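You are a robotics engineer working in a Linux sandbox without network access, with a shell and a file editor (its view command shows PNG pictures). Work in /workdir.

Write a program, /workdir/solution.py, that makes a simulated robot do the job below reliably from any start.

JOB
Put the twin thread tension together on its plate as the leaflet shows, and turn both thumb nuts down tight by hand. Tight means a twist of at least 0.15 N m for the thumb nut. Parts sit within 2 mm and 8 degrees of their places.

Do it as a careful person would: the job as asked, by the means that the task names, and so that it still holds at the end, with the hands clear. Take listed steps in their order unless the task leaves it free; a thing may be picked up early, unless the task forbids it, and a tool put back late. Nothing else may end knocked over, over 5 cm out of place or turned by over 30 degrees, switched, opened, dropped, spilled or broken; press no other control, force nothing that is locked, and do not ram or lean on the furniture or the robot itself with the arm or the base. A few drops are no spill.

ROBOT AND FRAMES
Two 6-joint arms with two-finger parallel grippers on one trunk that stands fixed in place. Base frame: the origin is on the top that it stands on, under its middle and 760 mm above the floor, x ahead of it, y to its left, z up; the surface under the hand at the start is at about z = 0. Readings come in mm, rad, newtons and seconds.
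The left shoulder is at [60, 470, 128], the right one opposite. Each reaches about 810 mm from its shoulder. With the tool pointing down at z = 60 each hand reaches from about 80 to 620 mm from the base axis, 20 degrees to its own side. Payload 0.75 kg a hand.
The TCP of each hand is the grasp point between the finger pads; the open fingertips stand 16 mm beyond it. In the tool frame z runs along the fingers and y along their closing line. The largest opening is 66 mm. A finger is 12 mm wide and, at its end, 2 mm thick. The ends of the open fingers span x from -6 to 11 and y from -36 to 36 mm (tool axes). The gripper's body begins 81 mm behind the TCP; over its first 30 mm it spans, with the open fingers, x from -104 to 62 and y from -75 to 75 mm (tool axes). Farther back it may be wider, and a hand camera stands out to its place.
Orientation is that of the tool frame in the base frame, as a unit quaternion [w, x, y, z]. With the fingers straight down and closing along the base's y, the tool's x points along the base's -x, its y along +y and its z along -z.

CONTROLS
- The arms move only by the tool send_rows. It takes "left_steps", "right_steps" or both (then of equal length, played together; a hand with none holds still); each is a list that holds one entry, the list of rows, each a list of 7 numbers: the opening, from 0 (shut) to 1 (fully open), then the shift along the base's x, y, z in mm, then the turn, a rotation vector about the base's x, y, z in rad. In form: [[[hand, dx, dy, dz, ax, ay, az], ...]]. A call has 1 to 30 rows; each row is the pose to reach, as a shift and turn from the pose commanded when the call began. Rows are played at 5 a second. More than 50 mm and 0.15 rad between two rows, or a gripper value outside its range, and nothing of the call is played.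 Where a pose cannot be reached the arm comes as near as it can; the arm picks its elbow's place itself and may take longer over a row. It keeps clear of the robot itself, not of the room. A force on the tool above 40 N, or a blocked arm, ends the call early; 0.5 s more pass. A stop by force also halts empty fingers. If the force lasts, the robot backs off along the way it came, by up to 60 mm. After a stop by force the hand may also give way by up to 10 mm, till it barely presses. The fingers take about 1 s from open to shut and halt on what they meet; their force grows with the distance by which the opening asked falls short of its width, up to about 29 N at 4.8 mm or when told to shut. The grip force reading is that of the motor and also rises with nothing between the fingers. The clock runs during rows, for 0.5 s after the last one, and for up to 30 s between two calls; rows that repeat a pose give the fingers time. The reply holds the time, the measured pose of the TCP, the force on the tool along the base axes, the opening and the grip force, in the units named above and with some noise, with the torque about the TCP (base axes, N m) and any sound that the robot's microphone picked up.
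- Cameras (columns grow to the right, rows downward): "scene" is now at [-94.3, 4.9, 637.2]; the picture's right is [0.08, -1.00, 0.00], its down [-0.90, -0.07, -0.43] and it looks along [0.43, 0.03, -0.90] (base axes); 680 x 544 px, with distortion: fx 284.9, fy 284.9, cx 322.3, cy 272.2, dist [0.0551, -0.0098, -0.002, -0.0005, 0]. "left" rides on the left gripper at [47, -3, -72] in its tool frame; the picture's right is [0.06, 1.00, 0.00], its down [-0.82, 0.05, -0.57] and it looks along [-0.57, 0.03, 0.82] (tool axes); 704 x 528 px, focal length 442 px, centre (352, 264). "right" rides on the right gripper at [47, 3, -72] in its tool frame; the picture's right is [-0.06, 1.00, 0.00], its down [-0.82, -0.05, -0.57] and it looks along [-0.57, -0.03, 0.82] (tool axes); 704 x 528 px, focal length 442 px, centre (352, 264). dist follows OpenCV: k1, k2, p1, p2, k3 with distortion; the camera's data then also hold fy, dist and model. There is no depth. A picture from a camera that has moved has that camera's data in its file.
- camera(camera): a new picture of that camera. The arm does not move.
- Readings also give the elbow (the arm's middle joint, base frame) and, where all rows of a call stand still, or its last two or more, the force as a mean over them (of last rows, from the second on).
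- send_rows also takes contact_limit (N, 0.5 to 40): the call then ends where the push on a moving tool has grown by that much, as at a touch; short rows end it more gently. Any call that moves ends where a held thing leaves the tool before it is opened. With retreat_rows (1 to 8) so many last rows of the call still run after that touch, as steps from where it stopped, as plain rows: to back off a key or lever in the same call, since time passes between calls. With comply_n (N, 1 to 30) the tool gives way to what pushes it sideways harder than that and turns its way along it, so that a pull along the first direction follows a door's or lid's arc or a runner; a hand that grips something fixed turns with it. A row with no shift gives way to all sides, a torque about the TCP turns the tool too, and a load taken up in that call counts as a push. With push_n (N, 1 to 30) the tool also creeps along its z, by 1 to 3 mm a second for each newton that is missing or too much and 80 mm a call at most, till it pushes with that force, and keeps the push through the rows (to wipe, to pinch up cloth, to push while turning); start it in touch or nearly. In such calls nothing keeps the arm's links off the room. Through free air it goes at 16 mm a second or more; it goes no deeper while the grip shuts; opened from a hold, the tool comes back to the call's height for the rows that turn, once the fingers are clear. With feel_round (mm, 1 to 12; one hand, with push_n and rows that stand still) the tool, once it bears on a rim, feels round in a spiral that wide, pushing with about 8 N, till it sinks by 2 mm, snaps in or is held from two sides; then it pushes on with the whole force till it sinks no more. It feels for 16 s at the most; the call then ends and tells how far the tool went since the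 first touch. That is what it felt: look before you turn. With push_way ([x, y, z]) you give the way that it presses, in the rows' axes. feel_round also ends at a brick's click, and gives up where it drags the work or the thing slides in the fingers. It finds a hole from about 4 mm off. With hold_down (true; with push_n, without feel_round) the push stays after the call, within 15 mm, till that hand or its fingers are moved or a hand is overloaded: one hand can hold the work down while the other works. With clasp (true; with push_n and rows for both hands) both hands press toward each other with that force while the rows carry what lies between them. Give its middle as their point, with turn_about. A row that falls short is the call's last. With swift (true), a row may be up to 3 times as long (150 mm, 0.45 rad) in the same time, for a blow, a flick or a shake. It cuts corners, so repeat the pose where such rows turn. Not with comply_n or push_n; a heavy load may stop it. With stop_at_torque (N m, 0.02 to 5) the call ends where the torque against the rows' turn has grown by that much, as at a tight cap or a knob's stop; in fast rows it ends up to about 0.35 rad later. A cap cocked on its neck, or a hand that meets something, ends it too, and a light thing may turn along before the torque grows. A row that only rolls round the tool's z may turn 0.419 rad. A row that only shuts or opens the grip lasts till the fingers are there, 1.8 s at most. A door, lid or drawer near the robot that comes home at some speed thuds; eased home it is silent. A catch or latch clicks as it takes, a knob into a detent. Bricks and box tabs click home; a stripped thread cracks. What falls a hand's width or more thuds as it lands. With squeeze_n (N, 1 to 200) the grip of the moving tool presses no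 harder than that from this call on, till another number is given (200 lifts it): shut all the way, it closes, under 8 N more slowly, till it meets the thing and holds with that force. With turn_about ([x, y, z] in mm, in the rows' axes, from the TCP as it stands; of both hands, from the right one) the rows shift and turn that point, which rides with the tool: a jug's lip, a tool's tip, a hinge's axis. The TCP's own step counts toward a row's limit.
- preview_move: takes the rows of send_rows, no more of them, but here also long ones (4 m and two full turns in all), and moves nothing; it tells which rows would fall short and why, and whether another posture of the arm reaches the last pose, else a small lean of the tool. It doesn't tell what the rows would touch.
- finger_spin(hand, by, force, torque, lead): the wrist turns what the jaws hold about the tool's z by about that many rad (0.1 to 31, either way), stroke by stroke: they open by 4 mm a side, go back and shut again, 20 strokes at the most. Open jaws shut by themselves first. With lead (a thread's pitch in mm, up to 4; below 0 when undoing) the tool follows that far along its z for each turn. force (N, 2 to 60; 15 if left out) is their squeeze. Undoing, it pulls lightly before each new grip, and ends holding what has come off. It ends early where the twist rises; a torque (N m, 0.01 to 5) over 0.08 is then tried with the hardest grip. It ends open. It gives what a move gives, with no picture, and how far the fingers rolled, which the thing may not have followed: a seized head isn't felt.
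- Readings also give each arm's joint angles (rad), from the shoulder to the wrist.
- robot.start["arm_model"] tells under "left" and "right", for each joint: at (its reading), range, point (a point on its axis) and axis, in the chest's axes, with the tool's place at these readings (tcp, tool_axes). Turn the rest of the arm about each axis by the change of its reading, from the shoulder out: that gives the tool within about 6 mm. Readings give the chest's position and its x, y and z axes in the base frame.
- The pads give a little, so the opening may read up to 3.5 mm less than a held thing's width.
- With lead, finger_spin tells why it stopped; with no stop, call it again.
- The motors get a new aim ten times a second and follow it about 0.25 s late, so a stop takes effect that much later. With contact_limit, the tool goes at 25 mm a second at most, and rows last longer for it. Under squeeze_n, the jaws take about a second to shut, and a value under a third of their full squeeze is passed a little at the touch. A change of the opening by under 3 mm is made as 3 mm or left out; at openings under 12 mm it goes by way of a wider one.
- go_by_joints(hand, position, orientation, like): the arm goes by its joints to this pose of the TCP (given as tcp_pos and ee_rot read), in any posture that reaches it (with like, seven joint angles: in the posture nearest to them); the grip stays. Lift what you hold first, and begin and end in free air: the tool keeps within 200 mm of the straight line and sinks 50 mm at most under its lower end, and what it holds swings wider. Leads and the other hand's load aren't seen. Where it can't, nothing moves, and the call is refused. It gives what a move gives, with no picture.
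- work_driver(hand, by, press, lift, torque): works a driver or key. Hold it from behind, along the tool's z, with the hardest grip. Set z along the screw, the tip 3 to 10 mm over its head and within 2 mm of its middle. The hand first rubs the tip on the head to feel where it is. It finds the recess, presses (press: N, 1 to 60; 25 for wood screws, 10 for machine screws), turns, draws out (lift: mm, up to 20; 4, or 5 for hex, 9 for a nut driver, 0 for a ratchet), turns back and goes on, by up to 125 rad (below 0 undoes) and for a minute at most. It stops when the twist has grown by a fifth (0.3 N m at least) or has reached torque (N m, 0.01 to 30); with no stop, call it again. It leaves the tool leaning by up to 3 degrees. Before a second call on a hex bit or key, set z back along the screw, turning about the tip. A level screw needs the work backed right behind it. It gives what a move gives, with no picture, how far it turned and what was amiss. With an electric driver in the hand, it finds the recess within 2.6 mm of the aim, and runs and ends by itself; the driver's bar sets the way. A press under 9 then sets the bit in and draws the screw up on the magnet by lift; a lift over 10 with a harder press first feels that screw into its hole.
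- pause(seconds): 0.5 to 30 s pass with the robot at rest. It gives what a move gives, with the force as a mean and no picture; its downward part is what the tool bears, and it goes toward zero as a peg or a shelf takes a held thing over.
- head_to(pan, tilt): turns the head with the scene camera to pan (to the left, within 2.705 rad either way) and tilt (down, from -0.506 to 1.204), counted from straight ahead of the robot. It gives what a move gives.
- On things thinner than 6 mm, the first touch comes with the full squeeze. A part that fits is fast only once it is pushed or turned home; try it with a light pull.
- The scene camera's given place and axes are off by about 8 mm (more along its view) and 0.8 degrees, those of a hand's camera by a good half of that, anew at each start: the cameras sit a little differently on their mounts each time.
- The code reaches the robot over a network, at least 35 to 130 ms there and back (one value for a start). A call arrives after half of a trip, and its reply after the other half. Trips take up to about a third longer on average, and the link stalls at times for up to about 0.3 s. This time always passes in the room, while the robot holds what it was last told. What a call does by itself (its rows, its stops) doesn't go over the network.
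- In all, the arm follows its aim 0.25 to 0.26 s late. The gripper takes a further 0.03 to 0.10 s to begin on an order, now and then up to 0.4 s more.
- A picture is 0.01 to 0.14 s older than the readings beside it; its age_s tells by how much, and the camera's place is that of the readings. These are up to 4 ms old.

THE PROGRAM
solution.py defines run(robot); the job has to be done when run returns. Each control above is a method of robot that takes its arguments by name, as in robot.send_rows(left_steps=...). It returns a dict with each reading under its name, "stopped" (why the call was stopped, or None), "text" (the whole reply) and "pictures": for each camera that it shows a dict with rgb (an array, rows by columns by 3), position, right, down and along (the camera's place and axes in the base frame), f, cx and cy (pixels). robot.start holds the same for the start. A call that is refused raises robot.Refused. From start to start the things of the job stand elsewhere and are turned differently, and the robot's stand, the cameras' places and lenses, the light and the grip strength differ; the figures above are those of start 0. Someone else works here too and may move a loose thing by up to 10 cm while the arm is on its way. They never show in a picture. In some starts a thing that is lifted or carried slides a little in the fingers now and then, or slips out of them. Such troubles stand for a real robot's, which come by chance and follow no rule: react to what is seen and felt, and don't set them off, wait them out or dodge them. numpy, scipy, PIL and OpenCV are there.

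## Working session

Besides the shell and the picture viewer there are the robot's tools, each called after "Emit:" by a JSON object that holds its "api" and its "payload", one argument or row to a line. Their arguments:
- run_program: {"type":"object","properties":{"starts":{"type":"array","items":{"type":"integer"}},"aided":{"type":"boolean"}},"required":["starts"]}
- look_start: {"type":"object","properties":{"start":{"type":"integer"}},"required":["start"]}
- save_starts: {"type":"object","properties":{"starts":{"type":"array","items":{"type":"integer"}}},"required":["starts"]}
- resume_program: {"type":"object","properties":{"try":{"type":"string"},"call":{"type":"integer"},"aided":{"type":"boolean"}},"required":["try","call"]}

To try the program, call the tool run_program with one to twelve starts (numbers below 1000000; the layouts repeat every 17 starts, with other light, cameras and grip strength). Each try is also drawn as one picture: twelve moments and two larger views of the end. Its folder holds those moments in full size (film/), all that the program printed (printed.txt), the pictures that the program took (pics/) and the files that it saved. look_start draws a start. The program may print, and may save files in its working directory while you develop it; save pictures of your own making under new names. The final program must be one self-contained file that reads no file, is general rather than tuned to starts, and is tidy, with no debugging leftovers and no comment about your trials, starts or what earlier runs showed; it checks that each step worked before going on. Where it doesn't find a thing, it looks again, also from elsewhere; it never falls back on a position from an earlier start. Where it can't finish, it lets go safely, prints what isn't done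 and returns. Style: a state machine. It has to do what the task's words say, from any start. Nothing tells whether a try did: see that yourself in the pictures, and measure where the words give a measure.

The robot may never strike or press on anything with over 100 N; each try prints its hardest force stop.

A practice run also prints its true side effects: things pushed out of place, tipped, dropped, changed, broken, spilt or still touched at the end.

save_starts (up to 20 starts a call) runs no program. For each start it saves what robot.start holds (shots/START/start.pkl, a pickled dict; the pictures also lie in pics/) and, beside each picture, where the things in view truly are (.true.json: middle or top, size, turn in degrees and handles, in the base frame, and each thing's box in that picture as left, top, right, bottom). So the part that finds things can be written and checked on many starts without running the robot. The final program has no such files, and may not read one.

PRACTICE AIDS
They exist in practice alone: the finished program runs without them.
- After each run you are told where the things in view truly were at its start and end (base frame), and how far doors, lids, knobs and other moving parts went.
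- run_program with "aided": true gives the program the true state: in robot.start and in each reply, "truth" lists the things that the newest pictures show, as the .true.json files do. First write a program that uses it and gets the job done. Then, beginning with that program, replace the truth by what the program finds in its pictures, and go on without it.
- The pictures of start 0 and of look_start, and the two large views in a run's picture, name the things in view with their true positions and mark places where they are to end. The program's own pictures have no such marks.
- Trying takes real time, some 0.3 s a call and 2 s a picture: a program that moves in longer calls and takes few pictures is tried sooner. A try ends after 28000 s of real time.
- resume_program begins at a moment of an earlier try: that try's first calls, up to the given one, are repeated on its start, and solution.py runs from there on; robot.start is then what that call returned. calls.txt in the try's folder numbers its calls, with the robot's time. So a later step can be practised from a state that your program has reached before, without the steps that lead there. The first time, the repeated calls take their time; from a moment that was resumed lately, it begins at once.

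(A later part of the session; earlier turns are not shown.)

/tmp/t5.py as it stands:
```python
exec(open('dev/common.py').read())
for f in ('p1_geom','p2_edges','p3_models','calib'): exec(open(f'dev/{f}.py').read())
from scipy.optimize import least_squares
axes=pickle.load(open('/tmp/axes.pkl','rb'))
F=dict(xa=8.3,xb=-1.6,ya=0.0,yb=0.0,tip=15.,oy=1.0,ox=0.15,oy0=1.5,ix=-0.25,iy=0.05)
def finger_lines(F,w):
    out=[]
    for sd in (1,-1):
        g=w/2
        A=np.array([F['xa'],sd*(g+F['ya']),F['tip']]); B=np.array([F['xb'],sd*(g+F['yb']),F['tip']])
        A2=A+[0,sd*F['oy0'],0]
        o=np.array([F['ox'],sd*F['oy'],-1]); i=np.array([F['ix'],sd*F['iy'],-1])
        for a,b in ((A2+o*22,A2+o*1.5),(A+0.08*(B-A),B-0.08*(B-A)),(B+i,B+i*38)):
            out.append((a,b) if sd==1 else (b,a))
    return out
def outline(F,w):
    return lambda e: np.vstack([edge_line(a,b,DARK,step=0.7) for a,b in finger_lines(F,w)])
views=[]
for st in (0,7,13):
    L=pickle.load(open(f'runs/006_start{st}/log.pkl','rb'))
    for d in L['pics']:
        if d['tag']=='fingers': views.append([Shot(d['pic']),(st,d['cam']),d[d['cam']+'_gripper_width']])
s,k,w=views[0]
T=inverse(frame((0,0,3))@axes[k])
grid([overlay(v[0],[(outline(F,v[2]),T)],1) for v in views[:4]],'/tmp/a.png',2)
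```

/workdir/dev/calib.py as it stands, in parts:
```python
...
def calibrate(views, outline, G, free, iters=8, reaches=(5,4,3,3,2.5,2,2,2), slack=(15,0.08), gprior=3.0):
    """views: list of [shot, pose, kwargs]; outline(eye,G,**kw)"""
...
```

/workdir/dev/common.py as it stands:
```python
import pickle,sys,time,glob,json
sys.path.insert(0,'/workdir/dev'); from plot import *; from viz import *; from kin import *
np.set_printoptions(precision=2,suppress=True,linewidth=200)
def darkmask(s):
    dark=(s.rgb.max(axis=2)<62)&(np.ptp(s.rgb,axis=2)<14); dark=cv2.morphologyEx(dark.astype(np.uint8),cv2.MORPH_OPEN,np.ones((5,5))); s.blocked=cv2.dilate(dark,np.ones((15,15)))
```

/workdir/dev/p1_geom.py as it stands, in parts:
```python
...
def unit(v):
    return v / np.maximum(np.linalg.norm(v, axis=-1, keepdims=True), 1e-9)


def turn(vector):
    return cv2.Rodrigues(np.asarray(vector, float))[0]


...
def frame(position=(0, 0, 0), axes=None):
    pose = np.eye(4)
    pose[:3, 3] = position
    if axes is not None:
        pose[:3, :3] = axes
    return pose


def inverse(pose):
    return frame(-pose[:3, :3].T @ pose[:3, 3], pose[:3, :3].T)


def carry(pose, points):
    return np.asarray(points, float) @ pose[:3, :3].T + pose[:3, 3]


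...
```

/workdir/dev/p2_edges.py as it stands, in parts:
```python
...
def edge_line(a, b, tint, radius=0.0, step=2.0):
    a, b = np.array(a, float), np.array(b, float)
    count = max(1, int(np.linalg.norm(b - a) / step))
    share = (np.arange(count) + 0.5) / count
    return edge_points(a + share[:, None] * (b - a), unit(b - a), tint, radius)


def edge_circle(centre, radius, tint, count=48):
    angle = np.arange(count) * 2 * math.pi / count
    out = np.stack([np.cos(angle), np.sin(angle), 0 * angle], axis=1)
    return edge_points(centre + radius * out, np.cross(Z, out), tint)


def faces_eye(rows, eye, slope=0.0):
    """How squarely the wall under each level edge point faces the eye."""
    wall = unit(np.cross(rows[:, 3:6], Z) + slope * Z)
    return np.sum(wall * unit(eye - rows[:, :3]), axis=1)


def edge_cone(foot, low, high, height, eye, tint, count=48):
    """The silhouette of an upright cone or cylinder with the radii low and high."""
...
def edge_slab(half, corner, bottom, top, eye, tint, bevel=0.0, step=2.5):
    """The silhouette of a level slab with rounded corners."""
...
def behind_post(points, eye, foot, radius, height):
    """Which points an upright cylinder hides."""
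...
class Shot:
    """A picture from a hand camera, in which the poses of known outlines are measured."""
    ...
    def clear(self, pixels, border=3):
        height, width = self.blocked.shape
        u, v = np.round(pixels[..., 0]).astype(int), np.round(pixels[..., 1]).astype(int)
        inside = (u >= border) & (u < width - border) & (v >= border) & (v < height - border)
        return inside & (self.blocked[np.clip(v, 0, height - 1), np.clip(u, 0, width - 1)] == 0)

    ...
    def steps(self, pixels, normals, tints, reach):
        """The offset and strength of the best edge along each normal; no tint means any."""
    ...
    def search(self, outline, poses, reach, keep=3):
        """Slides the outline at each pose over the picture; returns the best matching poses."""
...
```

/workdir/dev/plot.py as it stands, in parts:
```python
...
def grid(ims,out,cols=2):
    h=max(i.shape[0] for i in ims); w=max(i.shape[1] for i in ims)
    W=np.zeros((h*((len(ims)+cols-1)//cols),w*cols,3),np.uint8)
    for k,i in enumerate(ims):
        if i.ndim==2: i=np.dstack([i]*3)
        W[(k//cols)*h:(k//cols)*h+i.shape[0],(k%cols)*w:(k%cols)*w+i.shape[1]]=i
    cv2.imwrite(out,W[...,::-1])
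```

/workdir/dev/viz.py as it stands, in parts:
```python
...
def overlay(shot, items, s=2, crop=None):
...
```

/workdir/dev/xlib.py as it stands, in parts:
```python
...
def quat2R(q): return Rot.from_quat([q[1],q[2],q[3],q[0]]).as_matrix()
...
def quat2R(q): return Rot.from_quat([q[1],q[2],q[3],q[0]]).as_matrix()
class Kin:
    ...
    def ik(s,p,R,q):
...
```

View /tmp/a.png

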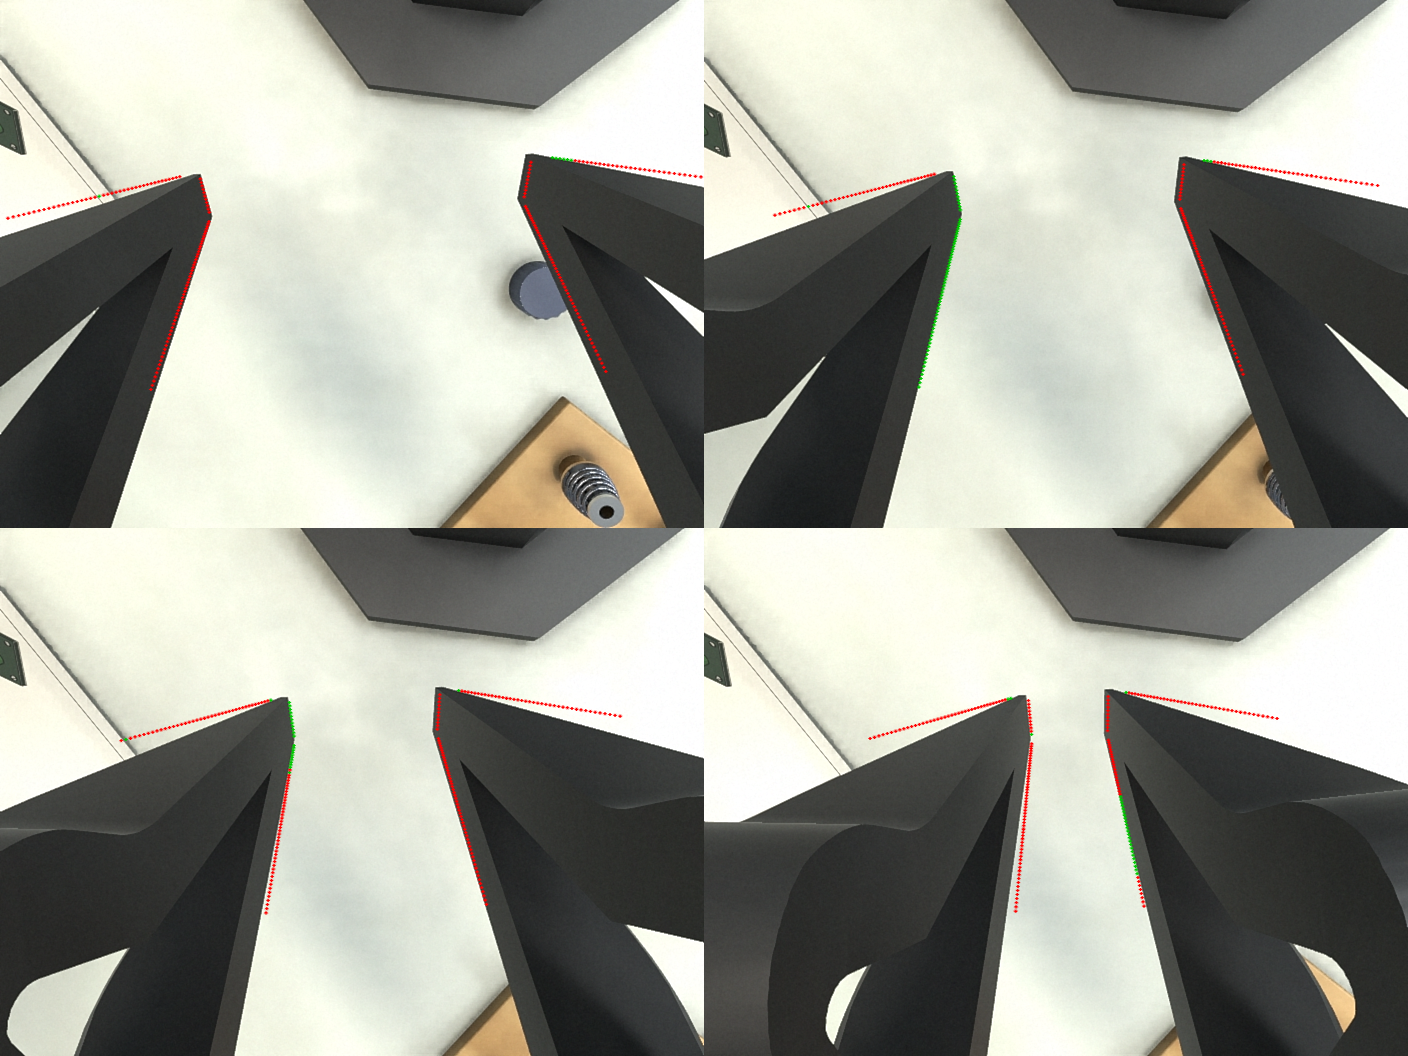

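```bash
cd /workdir; cat >> /tmp/t5.py <<'EOF'
F.update(ox=0.03,iy=0.1,oz0=0.0)
def finger_lines(F,w):
    out=[]
    for sd in (1,-1):
        g=w/2
        A=np.array([F['xa'],sd*(g+F['ya']),F['tip']]); B=np.array([F['xb'],sd*(g+F['yb']),F['tip']])
        A2=A+[F['oz0'],sd*F['oy0'],0]
        o=np.array([F['ox'],sd*F['oy'],-1]); i=np.array([F['ix'],sd*F['iy'],-1])
        for a,b in ((A2+o*22,A2+o*1.5),(A+0.12*(B-A),B-0.08*(B-A)),(B+i,B+i*50)):
            out.append((a,b) if sd==1 else (b,a))
    return out
keys=sorted(axes); keys=[k for k in keys if k[0]!=5]
names=list(F)
D={k:np.zeros(6) for k in keys}
def mount(k,e): return frame(e[:3],turn(e[3:]))@axes[k]
for k in keys:
    s,_,w=[v for v in views if v[1]==k][0]
    T=inverse(axes[k]); c=s.search(outline(F,w),[T@frame((0,0,dz)) for dz in (-10,-7,-4,0,4,7,10)],20,1)[0]
    T=s.fit(outline(F,w),T,(5,0.01),reaches=(16,12,8,6),start=c)[0]; D[k][2]=(inverse(T)@inverse(axes[k]))[2,3]
for reach in (14,10,7,5,3,2,2):
    obs=[]
    for s,k,w in views:
        T=inverse(mount(k,D[k]))
        for j,(a,b) in enumerate(finger_lines(F,w)):
            _,px,n,t=s.lay(lambda e:edge_line(a,b,DARK,step=1.0),T); ok=s.clear(px); px,n,t=px[ok],n[ok],t[ok]
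            off,st=s.steps(px,n,t,reach); g=st>20
            obs.append((s,k,w,j,s.rays((px+off[:,None]*n)[g])))
    def res(x):
        F2=dict(zip(names,x)); r=[]
        Ts={k:inverse(mount(k,x[len(names)+6*i:][:6])) for i,k in enumerate(keys)}
        for s,k,w,j,rays in obs:
            a,b=carry(Ts[k],np.array(finger_lines(F2,w)[j])); r.append(rays@unit(np.cross(a,b))*442)
        r.append((x[len(names):].reshape(-1,6)/[0.1,0.1,4,0.001,0.001,0.01]).ravel()*0.5)
        r.append([(F2['tip']-16)*10])
        return np.concatenate(r)
    o=least_squares(res,np.r_[[F[n] for n in names],np.concatenate([D[k] for k in keys])],loss='soft_l1',f_scale=0.5,max_nfev=8)
    F=dict(zip(names,o.x)); D={k:o.x[len(names)+6*i:][:6] for i,k in enumerate(keys)}
    print(reach,np.median(abs(o.fun)),{k:round(float(v),3) for k,v in F.items()})
for k in keys: print(k,D[k]*[1,1,1,57.3,57.3,57.3], mount(k,D[k])[:3,3])
grid([overlay(v[0],[(outline(F,v[2]),inverse(mount(v[1],D[v[1]])))],0.66) for v in views[::3][:6]],'/tmp/a.png',3)
pickle.dump({k:mount(k,D[k]) for k in keys},open('/tmp/mounts.pkl','wb'))
EOF
time python3 /tmp/t5.py
```

```text
14 1.9684550103254528 {'xa': 8.288, 'xb': -1.602, 'ya': -0.003, 'yb': 0.003, 'tip': 14.995, 'oy': 0.964, 'ox': -0.054, 'oy0': 1.495, 'ix': -0.325, 'iy': 0.099, 'oz0': -0.012}
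10 1.4758188194662787 {'xa': 8.278, 'xb': -1.602, 'ya': -0.005, 'yb': 0.011, 'tip': 14.989, 'oy': 0.947, 'ox': -0.065, 'oy0': 1.49, 'ix': -0.36, 'iy': 0.103, 'oz0': -0.022}
7 0.5902938023618671 {'xa': 7.917, 'xb': -1.623, 'ya': -0.001, 'yb': 0.111, 'tip': 14.7, 'oy': 0.427, 'ox': 0.202, 'oy0': 1.283, 'ix': -0.339, 'iy': 0.092, 'oz0': -0.383}
5 0.25620896719547714 {'xa': 7.905, 'xb': -1.597, 'ya': 0.514, 'yb': -0.033, 'tip': 14.145, 'oy': 0.497, 'ox': 0.193, 'oy0': 1.235, 'ix': -0.333, 'iy': 0.094, 'oz0': -0.396}
3 0.16481969633005872 {'xa': 7.968, 'xb': -1.543, 'ya': 0.551, 'yb': -0.035, 'tip': 13.946, 'oy': 0.417, 'ox': 0.213, 'oy0': 1.227, 'ix': -0.34, 'iy': 0.095, 'oz0': -0.331}
2 0.11377396419923781 {'xa': 8.246, 'xb': -1.406, 'ya': 0.163, 'yb': -0.141, 'tip': 12.804, 'oy': 0.453, 'ox': 0.199, 'oy0': 1.348, 'ix': -0.361, 'iy': 0.102, 'oz0': -0.083}
2 0.10112381332283836 {'xa': 8.339, 'xb': -1.501, 'ya': -0.024, 'yb': -0.103, 'tip': 12.443, 'oy': 0.451, 'ox': 0.195, 'oy0': 1.703, 'ix': -0.366, 'iy': 0.102, 'oz0': -0.002}
(0, 'left') [ 0.41 -0.59  4.27 -0.27  0.02  1.46] [ 45.97  -5.64 -67.97]
(0, 'right') [ 0.77  0.57 -1.6   0.23 -0.21  0.64] [ 43.71   0.14 -72.26]
(7, 'left') [ -0.76   0.27 -10.72  -0.25   0.06  -2.33] [ 48.13  -2.34 -81.55]
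(7, 'right') [ 0.21 -0.53 -5.8   0.31 -0.07  0.75] [ 47.5    1.76 -76.93]
(13, 'left') [-0.31  1.13 -5.03  0.03  0.12 -0.23] [ 41.2   -6.31 -76.32]
(13, 'right') [-0.43 -0.73 -5.17  0.14  0.06  0.04] [ 55.71   4.87 -76.17]
real	0m16.450s
user	0m18.740s
sys	0m0.212s
```

View /tmp/a.png

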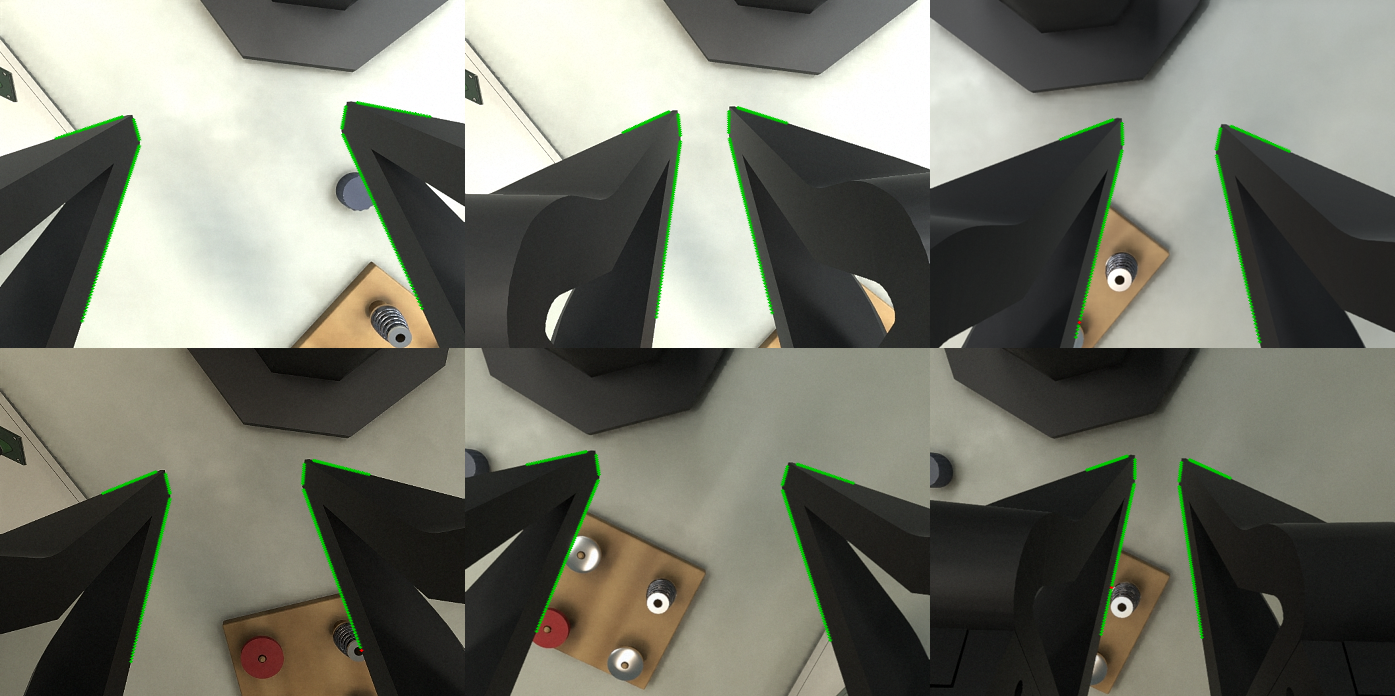

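```bash
cd /workdir; sed -i "s/loss='soft_l1',f_scale=0.5,max_nfev=8/loss='soft_l1',f_scale=0.5,max_nfev=25,x_scale='jac'/; s/(F2\['tip'\]-16)\*10\]/(F2['tip']-16)*100,F2['oz0']*100]/; s/for reach in (14,10,7,5,3,2,2)/for reach in (14,8,4,2,2)/" /tmp/t5.py; python3 /tmp/t5.py | tail -7
cat > /tmp/t6.py <<'EOF'
exec(open('dev/common.py').read())
ims=[]
for st in (0,13):
    L=pickle.load(open(f'runs/006_start{st}/log.pkl','rb'))
    B=[d for d in L['pics'] if d['tag']=='board']
    if st==0: ims+= [B[2]['pic']['rgb'],B[7]['pic']['rgb']]
    else: ims+= [B[4]['pic']['rgb'],B[8]['pic']['rgb']]
grid(ims,'/tmp/a.png',2)
EOF
python3 /tmp/t6.py
```

```text
2 0.09898393208064143 {'xa': 8.334, 'xb': -1.468, 'ya': -0.05, 'yb': -0.106, 'tip': 16.0, 'oy': 0.443, 'ox': 0.199, 'oy0': 1.904, 'ix': -0.366, 'iy': 0.103, 'oz0': -0.0}
(0, 'left') [ 0.45 -0.59  7.9  -0.27 -0.01  1.47] [ 46.05  -5.65 -64.32]
(0, 'right') [ 0.81  0.57  2.02  0.23 -0.26  0.64] [ 43.8    0.15 -68.6 ]
(7, 'left') [-0.72  0.27 -7.1  -0.25  0.04 -2.32] [ 48.21  -2.33 -77.9 ]
(7, 'right') [ 0.25 -0.53 -2.17  0.31 -0.1   0.75] [ 47.58   1.76 -73.27]
(13, 'left') [-0.27  1.13 -1.41  0.03  0.08 -0.23] [ 41.29  -6.31 -72.66]
(13, 'right') [-0.38 -0.73 -1.53  0.15  0.04  0.04] [ 55.78   4.87 -72.51]
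```

View /tmp/a.png

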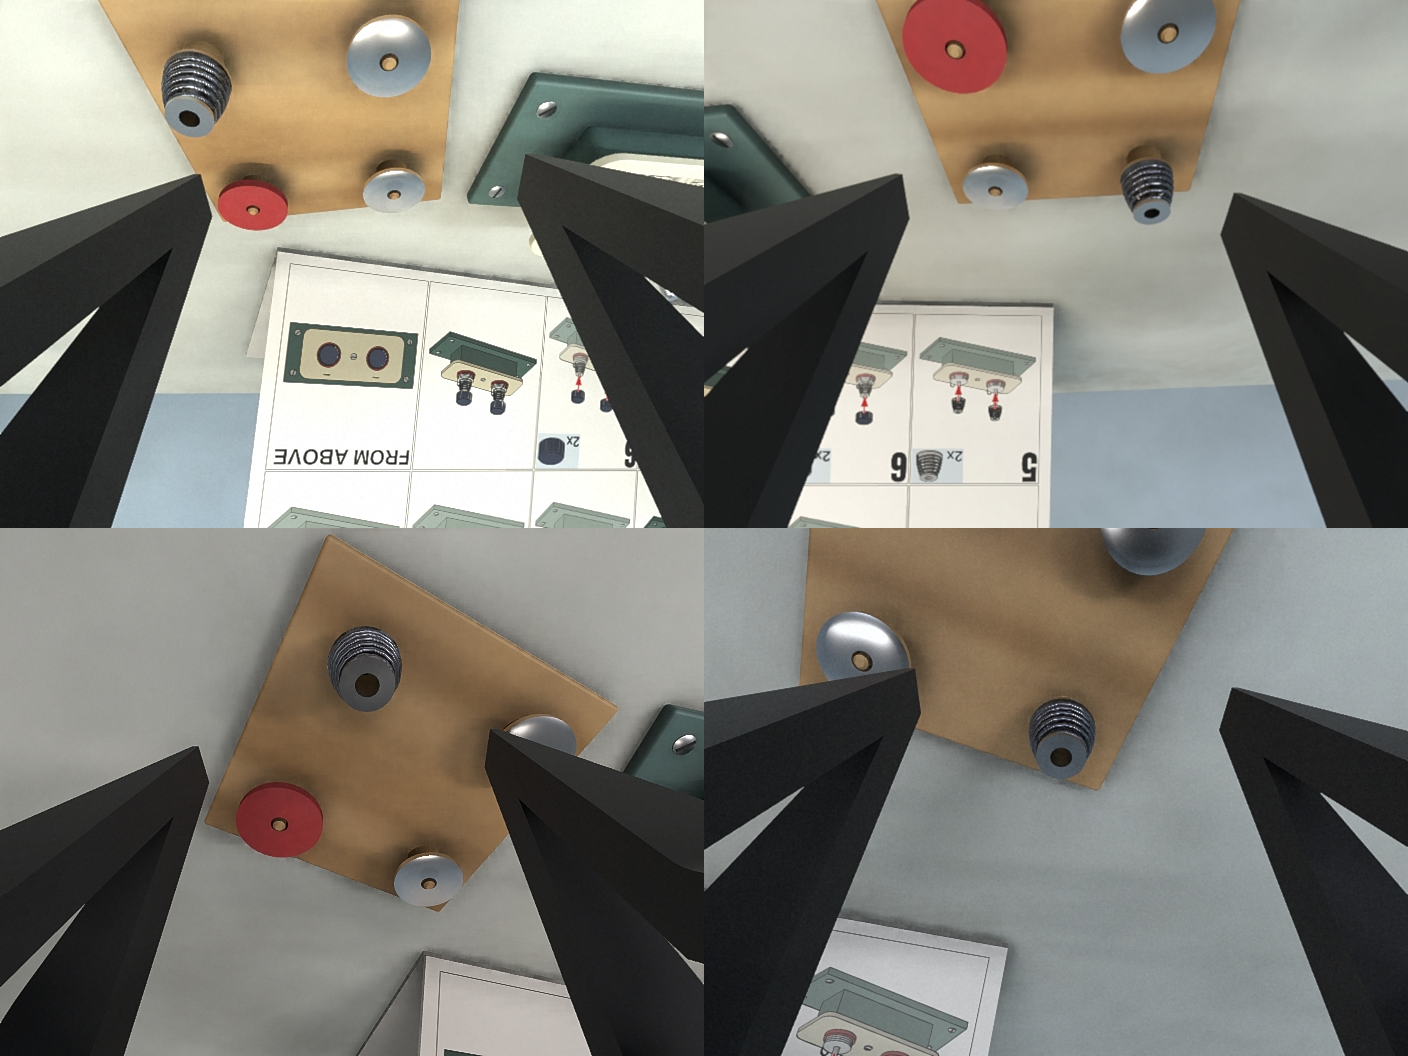

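```bash
cd /workdir; cat > /tmp/t7.py <<'EOF'
exec(open('dev/common.py').read())
for f in ('p1_geom','p2_edges','p3_models','calib'): exec(open(f'dev/{f}.py').read())
WOOD=(0.7,0,-0.9); METAL=(-0.7,0,0.7); RED=(0.2,-1,0); ANY=(0,0,0)
B=dict(half=62.,th=8.,bev=1.5,peg=35.,dr=15.,dz=26.,dh=3.5,pr=17.,pz0=22.,pz=26.,ph=3.5,s0=12.,sz0=22.,s1=8.,sz=44.,sh=3.5,dhz=26.)
def part(kind,c,eye,B):
    c=np.array([c[0],c[1],0.])
    if kind=='tension disc': return [edge_circle(c+Z*B['dz'],B['dr'],METAL),edge_circle(c+Z*B['dhz'],B['dh'],DARK,16)]
    if kind=='felt pad': return [edge_cone(c+Z*B['pz0'],B['pr'],B['pr'],B['pz']-B['pz0'],eye,RED),edge_circle(c+Z*B['pz'],B['ph'],(-1,0,0),16)]
    b=edge_circle(c+Z*B['sz0'],B['s0'],(-1,-0.3,0.3)); t=edge_circle(c+Z*B['sz'],B['s1'],ANY,32)
    return [b[faces_eye(b,eye)>0.1],t,edge_circle(c+Z*B['sz'],B['sh'],DARK,16)]
def board_outline(eye,B=B,kinds=()):
    r=edge_slab((B['half'],)*2,B['bev']+0.01,0,B['th'],eye,WOOD,B['bev'],3)
    for k,c in kinds: r=r[~behind_post(r[:,:3],eye,np.r_[np.array(c)*35,22],19 if k!='tension spring' else 13,4 if k!='tension spring' else 22)]
    return np.vstack([r]+[e for k,c in kinds for e in part(k,np.array(c)*B['peg'],eye,B)])
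V=[]
for st in (0,5,7,13):
    L=pickle.load(open(f'runs/006_start{st}/log.pkl','rb')); tr=L['pics'][-1]['truth']
    for h,sg in (('right',-1),('left',1)):
        b=[t for t in tr if t['name']=='peg board' and t['centre'][1]*sg>0][0]
        W=frame(np.r_[b['centre'][:2],0],turn(Z*np.radians(b['yaw']+90)))
        kinds=[(t['name'],np.sign(carry(inverse(W),t['centre'])[:2])) for t in tr if t['name'] in('felt pad','tension disc','tension spring') and t['centre'][1]*sg>0]
        for d in L['pics']:
            if d['tag']!='board' or d['cam']!=h: continue
            s=Shot(d['pic']); darkmask(s); o=lambda e:board_outline(e,B,kinds)
            T0=inverse(s.read)@W
            cs=s.search(o,[T0@frame((0,0,dz),turn(Z*a)) for a in (-0.06,0,0.06) for dz in (-10,0,10)],100)
            T,sh,n=max([s.fit(o,T0,(15,0.08),np.array([0,0,86.]),reaches=(14,10,7,5,4,2.5,2),start=k) for k in cs],key=lambda r:r[2])
            print(f'{sh:.2f}/{n}',end=' '); W=s.read@T
            if sh>0.5: V.append([s,T,dict(kinds=kinds),d])
        print()
B=calibrate(V,board_outline,B,[k for k in B if k not in('peg','bev','pz')],iters=8,reaches=(6,5,4,3,2.5,2))
grid([overlay(V[k][0],[(lambda e:board_outline(e,B,**V[k][2]),V[k][1])],1)[:400] for k in (1,4,8,13,24,len(V)-1)],'/tmp/a.png',2)
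pickle.dump([(v[3],v[1],v[2]) for v in V],open('/tmp/board_fits.pkl','wb'))
EOF
time python3 /tmp/t7.py
```

```text
0.92/263 0.84/183 0.71/227 0.72/134 0.82/291 
0.91/215 0.80/194 0.66/183 0.81/139 0.68/202 
0.93/308 0.86/220 0.74/237 0.78/156 0.82/285 
0.96/280 0.86/202 0.72/229 0.82/146 0.73/210 
0.93/270 0.85/223 0.79/238 0.76/140 0.77/190 
0.92/240 0.80/201 0.76/210 0.74/115 0.75/192 
0.94/316 0.89/253 0.77/258 0.74/172 0.85/263 
0.97/290 0.85/198 0.74/239 0.87/146 0.78/235 
0 0.82 0.553 {'half': 61.95, 'th': 9.85, 'dr': 15.03, 'dz': 25.05, 'dh': 3.37, 'pr': 16.93, 'pz0': 21.81, 'ph': 3.41, 's0': 11.95, 'sz0': 23.52, 's1': 8.17, 'sz': 43.61, 'sh': 3.4, 'dhz': 26.08}
1 0.967 0.226 {'half': 61.94, 'th': 9.94, 'dr': 15.04, 'dz': 25.04, 'dh': 3.38, 'pr': 16.93, 'pz0': 21.82, 'ph': 3.41, 's0': 11.97, 'sz0': 23.58, 's1': 8.18, 'sz': 43.62, 'sh': 3.4, 'dhz': 26.11}
2 0.969 0.226 {'half': 61.94, 'th': 9.95, 'dr': 15.04, 'dz': 25.05, 'dh': 3.38, 'pr': 16.93, 'pz0': 21.83, 'ph': 3.4, 's0': 11.98, 'sz0': 23.61, 's1': 8.17, 'sz': 43.64, 'sh': 3.39, 'dhz': 26.11}
3 0.973 0.228 {'half': 61.94, 'th': 9.96, 'dr': 15.04, 'dz': 25.05, 'dh': 3.38, 'pr': 16.92, 'pz0': 21.84, 'ph': 3.4, 's0': 11.98, 'sz0': 23.62, 's1': 8.14, 'sz': 43.69, 'sh': 3.39, 'dhz': 26.12}
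4 0.974 0.223 {'half': 61.94, 'th': 9.97, 'dr': 15.03, 'dz': 25.06, 'dh': 3.38, 'pr': 16.92, 'pz0': 21.85, 'ph': 3.4, 's0': 11.99, 'sz0': 23.63, 's1': 8.12, 'sz': 43.74, 'sh': 3.39, 'dhz': 26.12}
5 0.976 0.224 {'half': 61.94, 'th': 9.97, 'dr': 15.03, 'dz': 25.07, 'dh': 3.38, 'pr': 16.92, 'pz0': 21.85, 'ph': 3.4, 's0': 11.99, 'sz0': 23.63, 's1': 8.1, 'sz': 43.79, 'sh': 3.39, 'dhz': 26.12}
6 0.976 0.222 {'half': 61.94, 'th': 9.97, 'dr': 15.03, 'dz': 25.07, 'dh': 3.38, 'pr': 16.92, 'pz0': 21.85, 'ph': 3.4, 's0': 11.99, 'sz0': 23.63, 's1': 8.08, 'sz': 43.81, 'sh': 3.39, 'dhz': 26.12}
7 0.977 0.221 {'half': 61.94, 'th': 9.97, 'dr': 15.03, 'dz': 25.07, 'dh': 3.38, 'pr': 16.92, 'pz0': 21.85, 'ph': 3.4, 's0': 11.99, 'sz0': 23.63, 's1': 8.08, 'sz': 43.83, 'sh': 3.4, 'dhz': 26.13}
sd {'half': 0.013, 'th': 0.039, 'dr': 0.005, 'dz': 0.027, 'dh': 0.007, 'pr': 0.009, 'pz0': 0.046, 'ph': 0.009, 's0': 0.022, 'sz0': 0.063, 's1': 0.009, 'sz': 0.036, 'sh': 0.012, 'dhz': 0.03}
real	0m19.672s
user	0m19.584s
sys	0m0.280s
```

View /tmp/a.png

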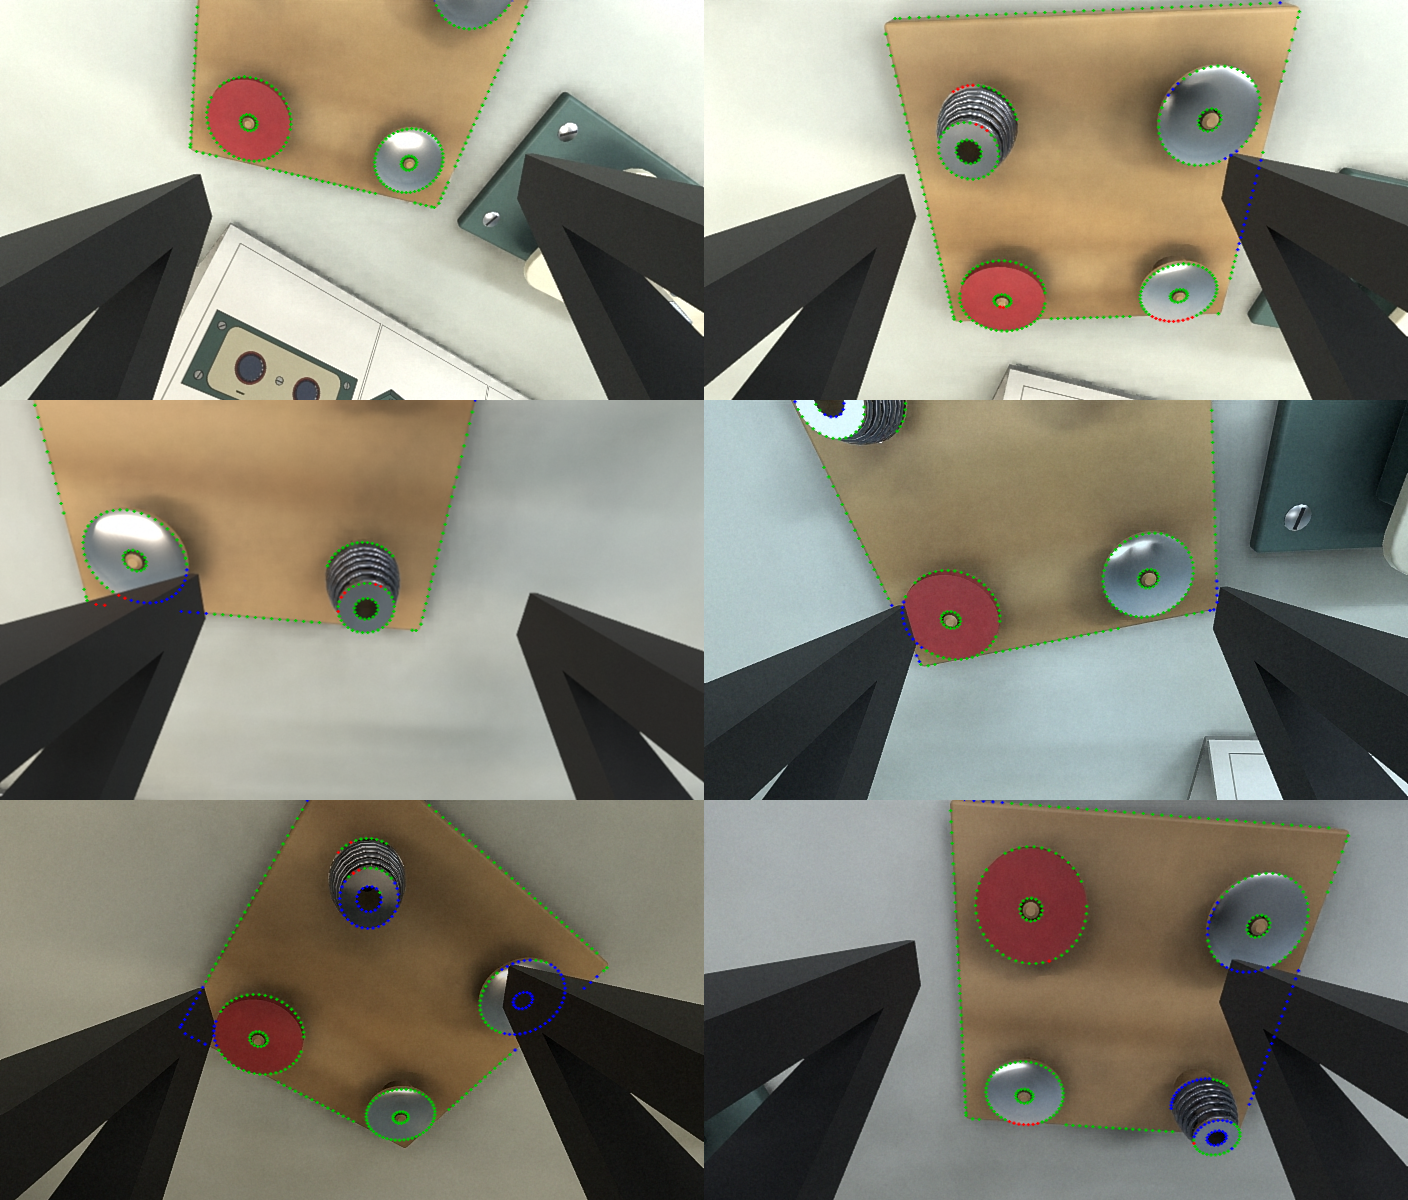

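```bash
cd /workdir; cat > /tmp/t8.py <<'EOF'
exec(open('dev/common.py').read())
for st in (0,5,7,13):
    L=pickle.load(open(f'runs/006_start{st}/log.pkl','rb'))
    for h in ('left','right'):
        K=Kin(L['model'][h],np.array([0,0,128.])); prev=None; lag=[];dirs=[];qs=[]
        for m in L['moves']:
            if m['hand']!=h: continue
            q=np.array(m[h+'_joint angles'])[[0,1,3,4,5,6]]
            qm=K.ik(np.array(m[h+'_tcp_pos']),quat2R(m[h+'_ee_rot']),q); qc=K.ik(*m['cmd'],qm)
            if prev is not None and abs(qc-qm).max()<0.08: lag.append(qc-qm); dirs.append(qm-prev); qs.append(qm)
            prev=qm
        lag=np.array(lag)*1e3; dirs=np.array(dirs)
        s=''
        for j in range(6):
            for sg in (1,-1):
                k=dirs[:,j]*sg>0.03
                s+=f'{np.median(lag[k,j]):5.1f}~{lag[k,j].std():3.1f} ' if k.any() else '    -     '
            s+='| '
        print(f'{st:2d}',h[0],len(lag),s)
EOF
python3 /tmp/t8.py 2>&1 | grep -v Warn
cat > /tmp/t9.py <<'EOF'
exec(open('dev/common.py').read())
for f in ('p1_geom','p2_edges'): exec(open(f'dev/{f}.py').read())
def top_view(p,z=12):
    xs,ys=np.meshgrid(np.arange(460,-80,-2.),np.arange(560,-560,-2.),indexing='ij')
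    P=np.stack([xs,ys,0*xs+z],-1).reshape(-1,3)-p['position']
    P=P@np.array([p['right'],p['down'],p['along']]).T
    Kc=np.array([[p['f'],0,p['cx']-.5],[0,p.get('fy',p['f']),p['cy']-.5],[0,0,1]])
    uv=cv2.projectPoints(P,np.zeros(3),np.zeros(3),Kc,np.array(p.get('dist',np.zeros(5))))[0].reshape(xs.shape+(2,)).astype(np.float32)
    return cv2.remap(p['rgb'],uv,None,cv2.INTER_LINEAR)
ims=[]
for st in (2,5,7,11,14,16):
    p=pickle.load(open(f'shots/{st}/start.pkl','rb'))['pictures']['scene']
    t=top_view(p).astype(np.float32); tab=np.median(t[60:200,130:430].reshape(-1,3),axis=0); n=cv2.GaussianBlur(t,(0,0),1)/tab+0.03
    r,g,b=n.transpose(2,0,1)
    ims+= [np.clip(t/tab*190,0,255).astype(np.uint8), np.clip(np.dstack([(r-b)/(r+b)*600,(g-r)/(g+r)*900,(b-g)/(b+g)*1200]),0,255).astype(np.uint8)]
grid(ims,'/tmp/a.png',2)
EOF
python3 /tmp/t9.py
```

```text
 0 l 22  -2.3~2.7  -3.4~7.7 |  18.1~6.2  -2.3~5.0 |   1.0~4.4 -20.2~6.9 |  -2.6~3.5  -4.0~6.9 |  -1.7~6.7  -6.9~7.9 |  -0.6~8.7   3.6~6.5 | 
 0 r 22  -2.7~3.9   1.6~9.3 |  30.8~7.7   4.5~3.0 |  -0.5~11.1 -15.6~13.2 |  -5.0~6.4   2.7~11.5 |  -0.6~15.0  -9.5~8.7 |   2.6~7.0   1.1~7.2 | 
 5 l 22   4.7~4.0   2.1~8.5 |  18.8~3.7  -5.1~6.8 |   1.1~7.4 -16.9~10.5 |  -3.5~3.4 -11.8~0.8 |   4.0~12.5  -9.6~7.0 |   4.0~8.5  -0.5~7.4 | 
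 5 r 22   1.4~1.6   7.3~7.7 |  24.6~8.7  -0.8~6.2 |   6.4~7.9 -15.4~11.5 |  -7.4~4.0 -11.1~3.6 |  -1.8~14.3 -18.6~6.3 |   5.8~4.3   3.3~5.9 | 
 7 l 22  -0.6~6.4  -8.5~7.4 |  18.0~6.5 -10.7~3.6 |  11.4~4.6  -7.2~5.7 |   5.2~0.7  -1.0~10.5 |  -7.3~3.7 -15.8~6.9 |  -3.9~3.0  -4.4~8.8 | 
 7 r 22   3.5~1.1  -0.2~11.9 |  29.6~7.5  10.3~8.4 |   7.8~8.6 -12.4~11.5 |  -5.8~3.4 -13.9~4.1 |  -2.8~15.8 -16.9~9.8 |   7.2~8.8   2.6~9.0 | 
13 l 22  -0.3~2.9   3.8~4.9 |  25.6~6.7  -1.1~7.1 |   2.4~6.8 -16.3~5.2 |  -5.5~0.2 -10.0~4.3 |   0.5~8.8 -10.3~9.3 |   4.9~5.0   3.7~4.8 | 
13 r 22   1.2~4.1   2.9~6.9 |  23.5~4.5   7.1~6.1 |   1.2~12.3 -22.8~14.9 |  -6.9~2.5  -9.1~4.7 |   7.5~15.6 -10.6~10.3 |   8.1~5.7   1.6~5.4 | 
```

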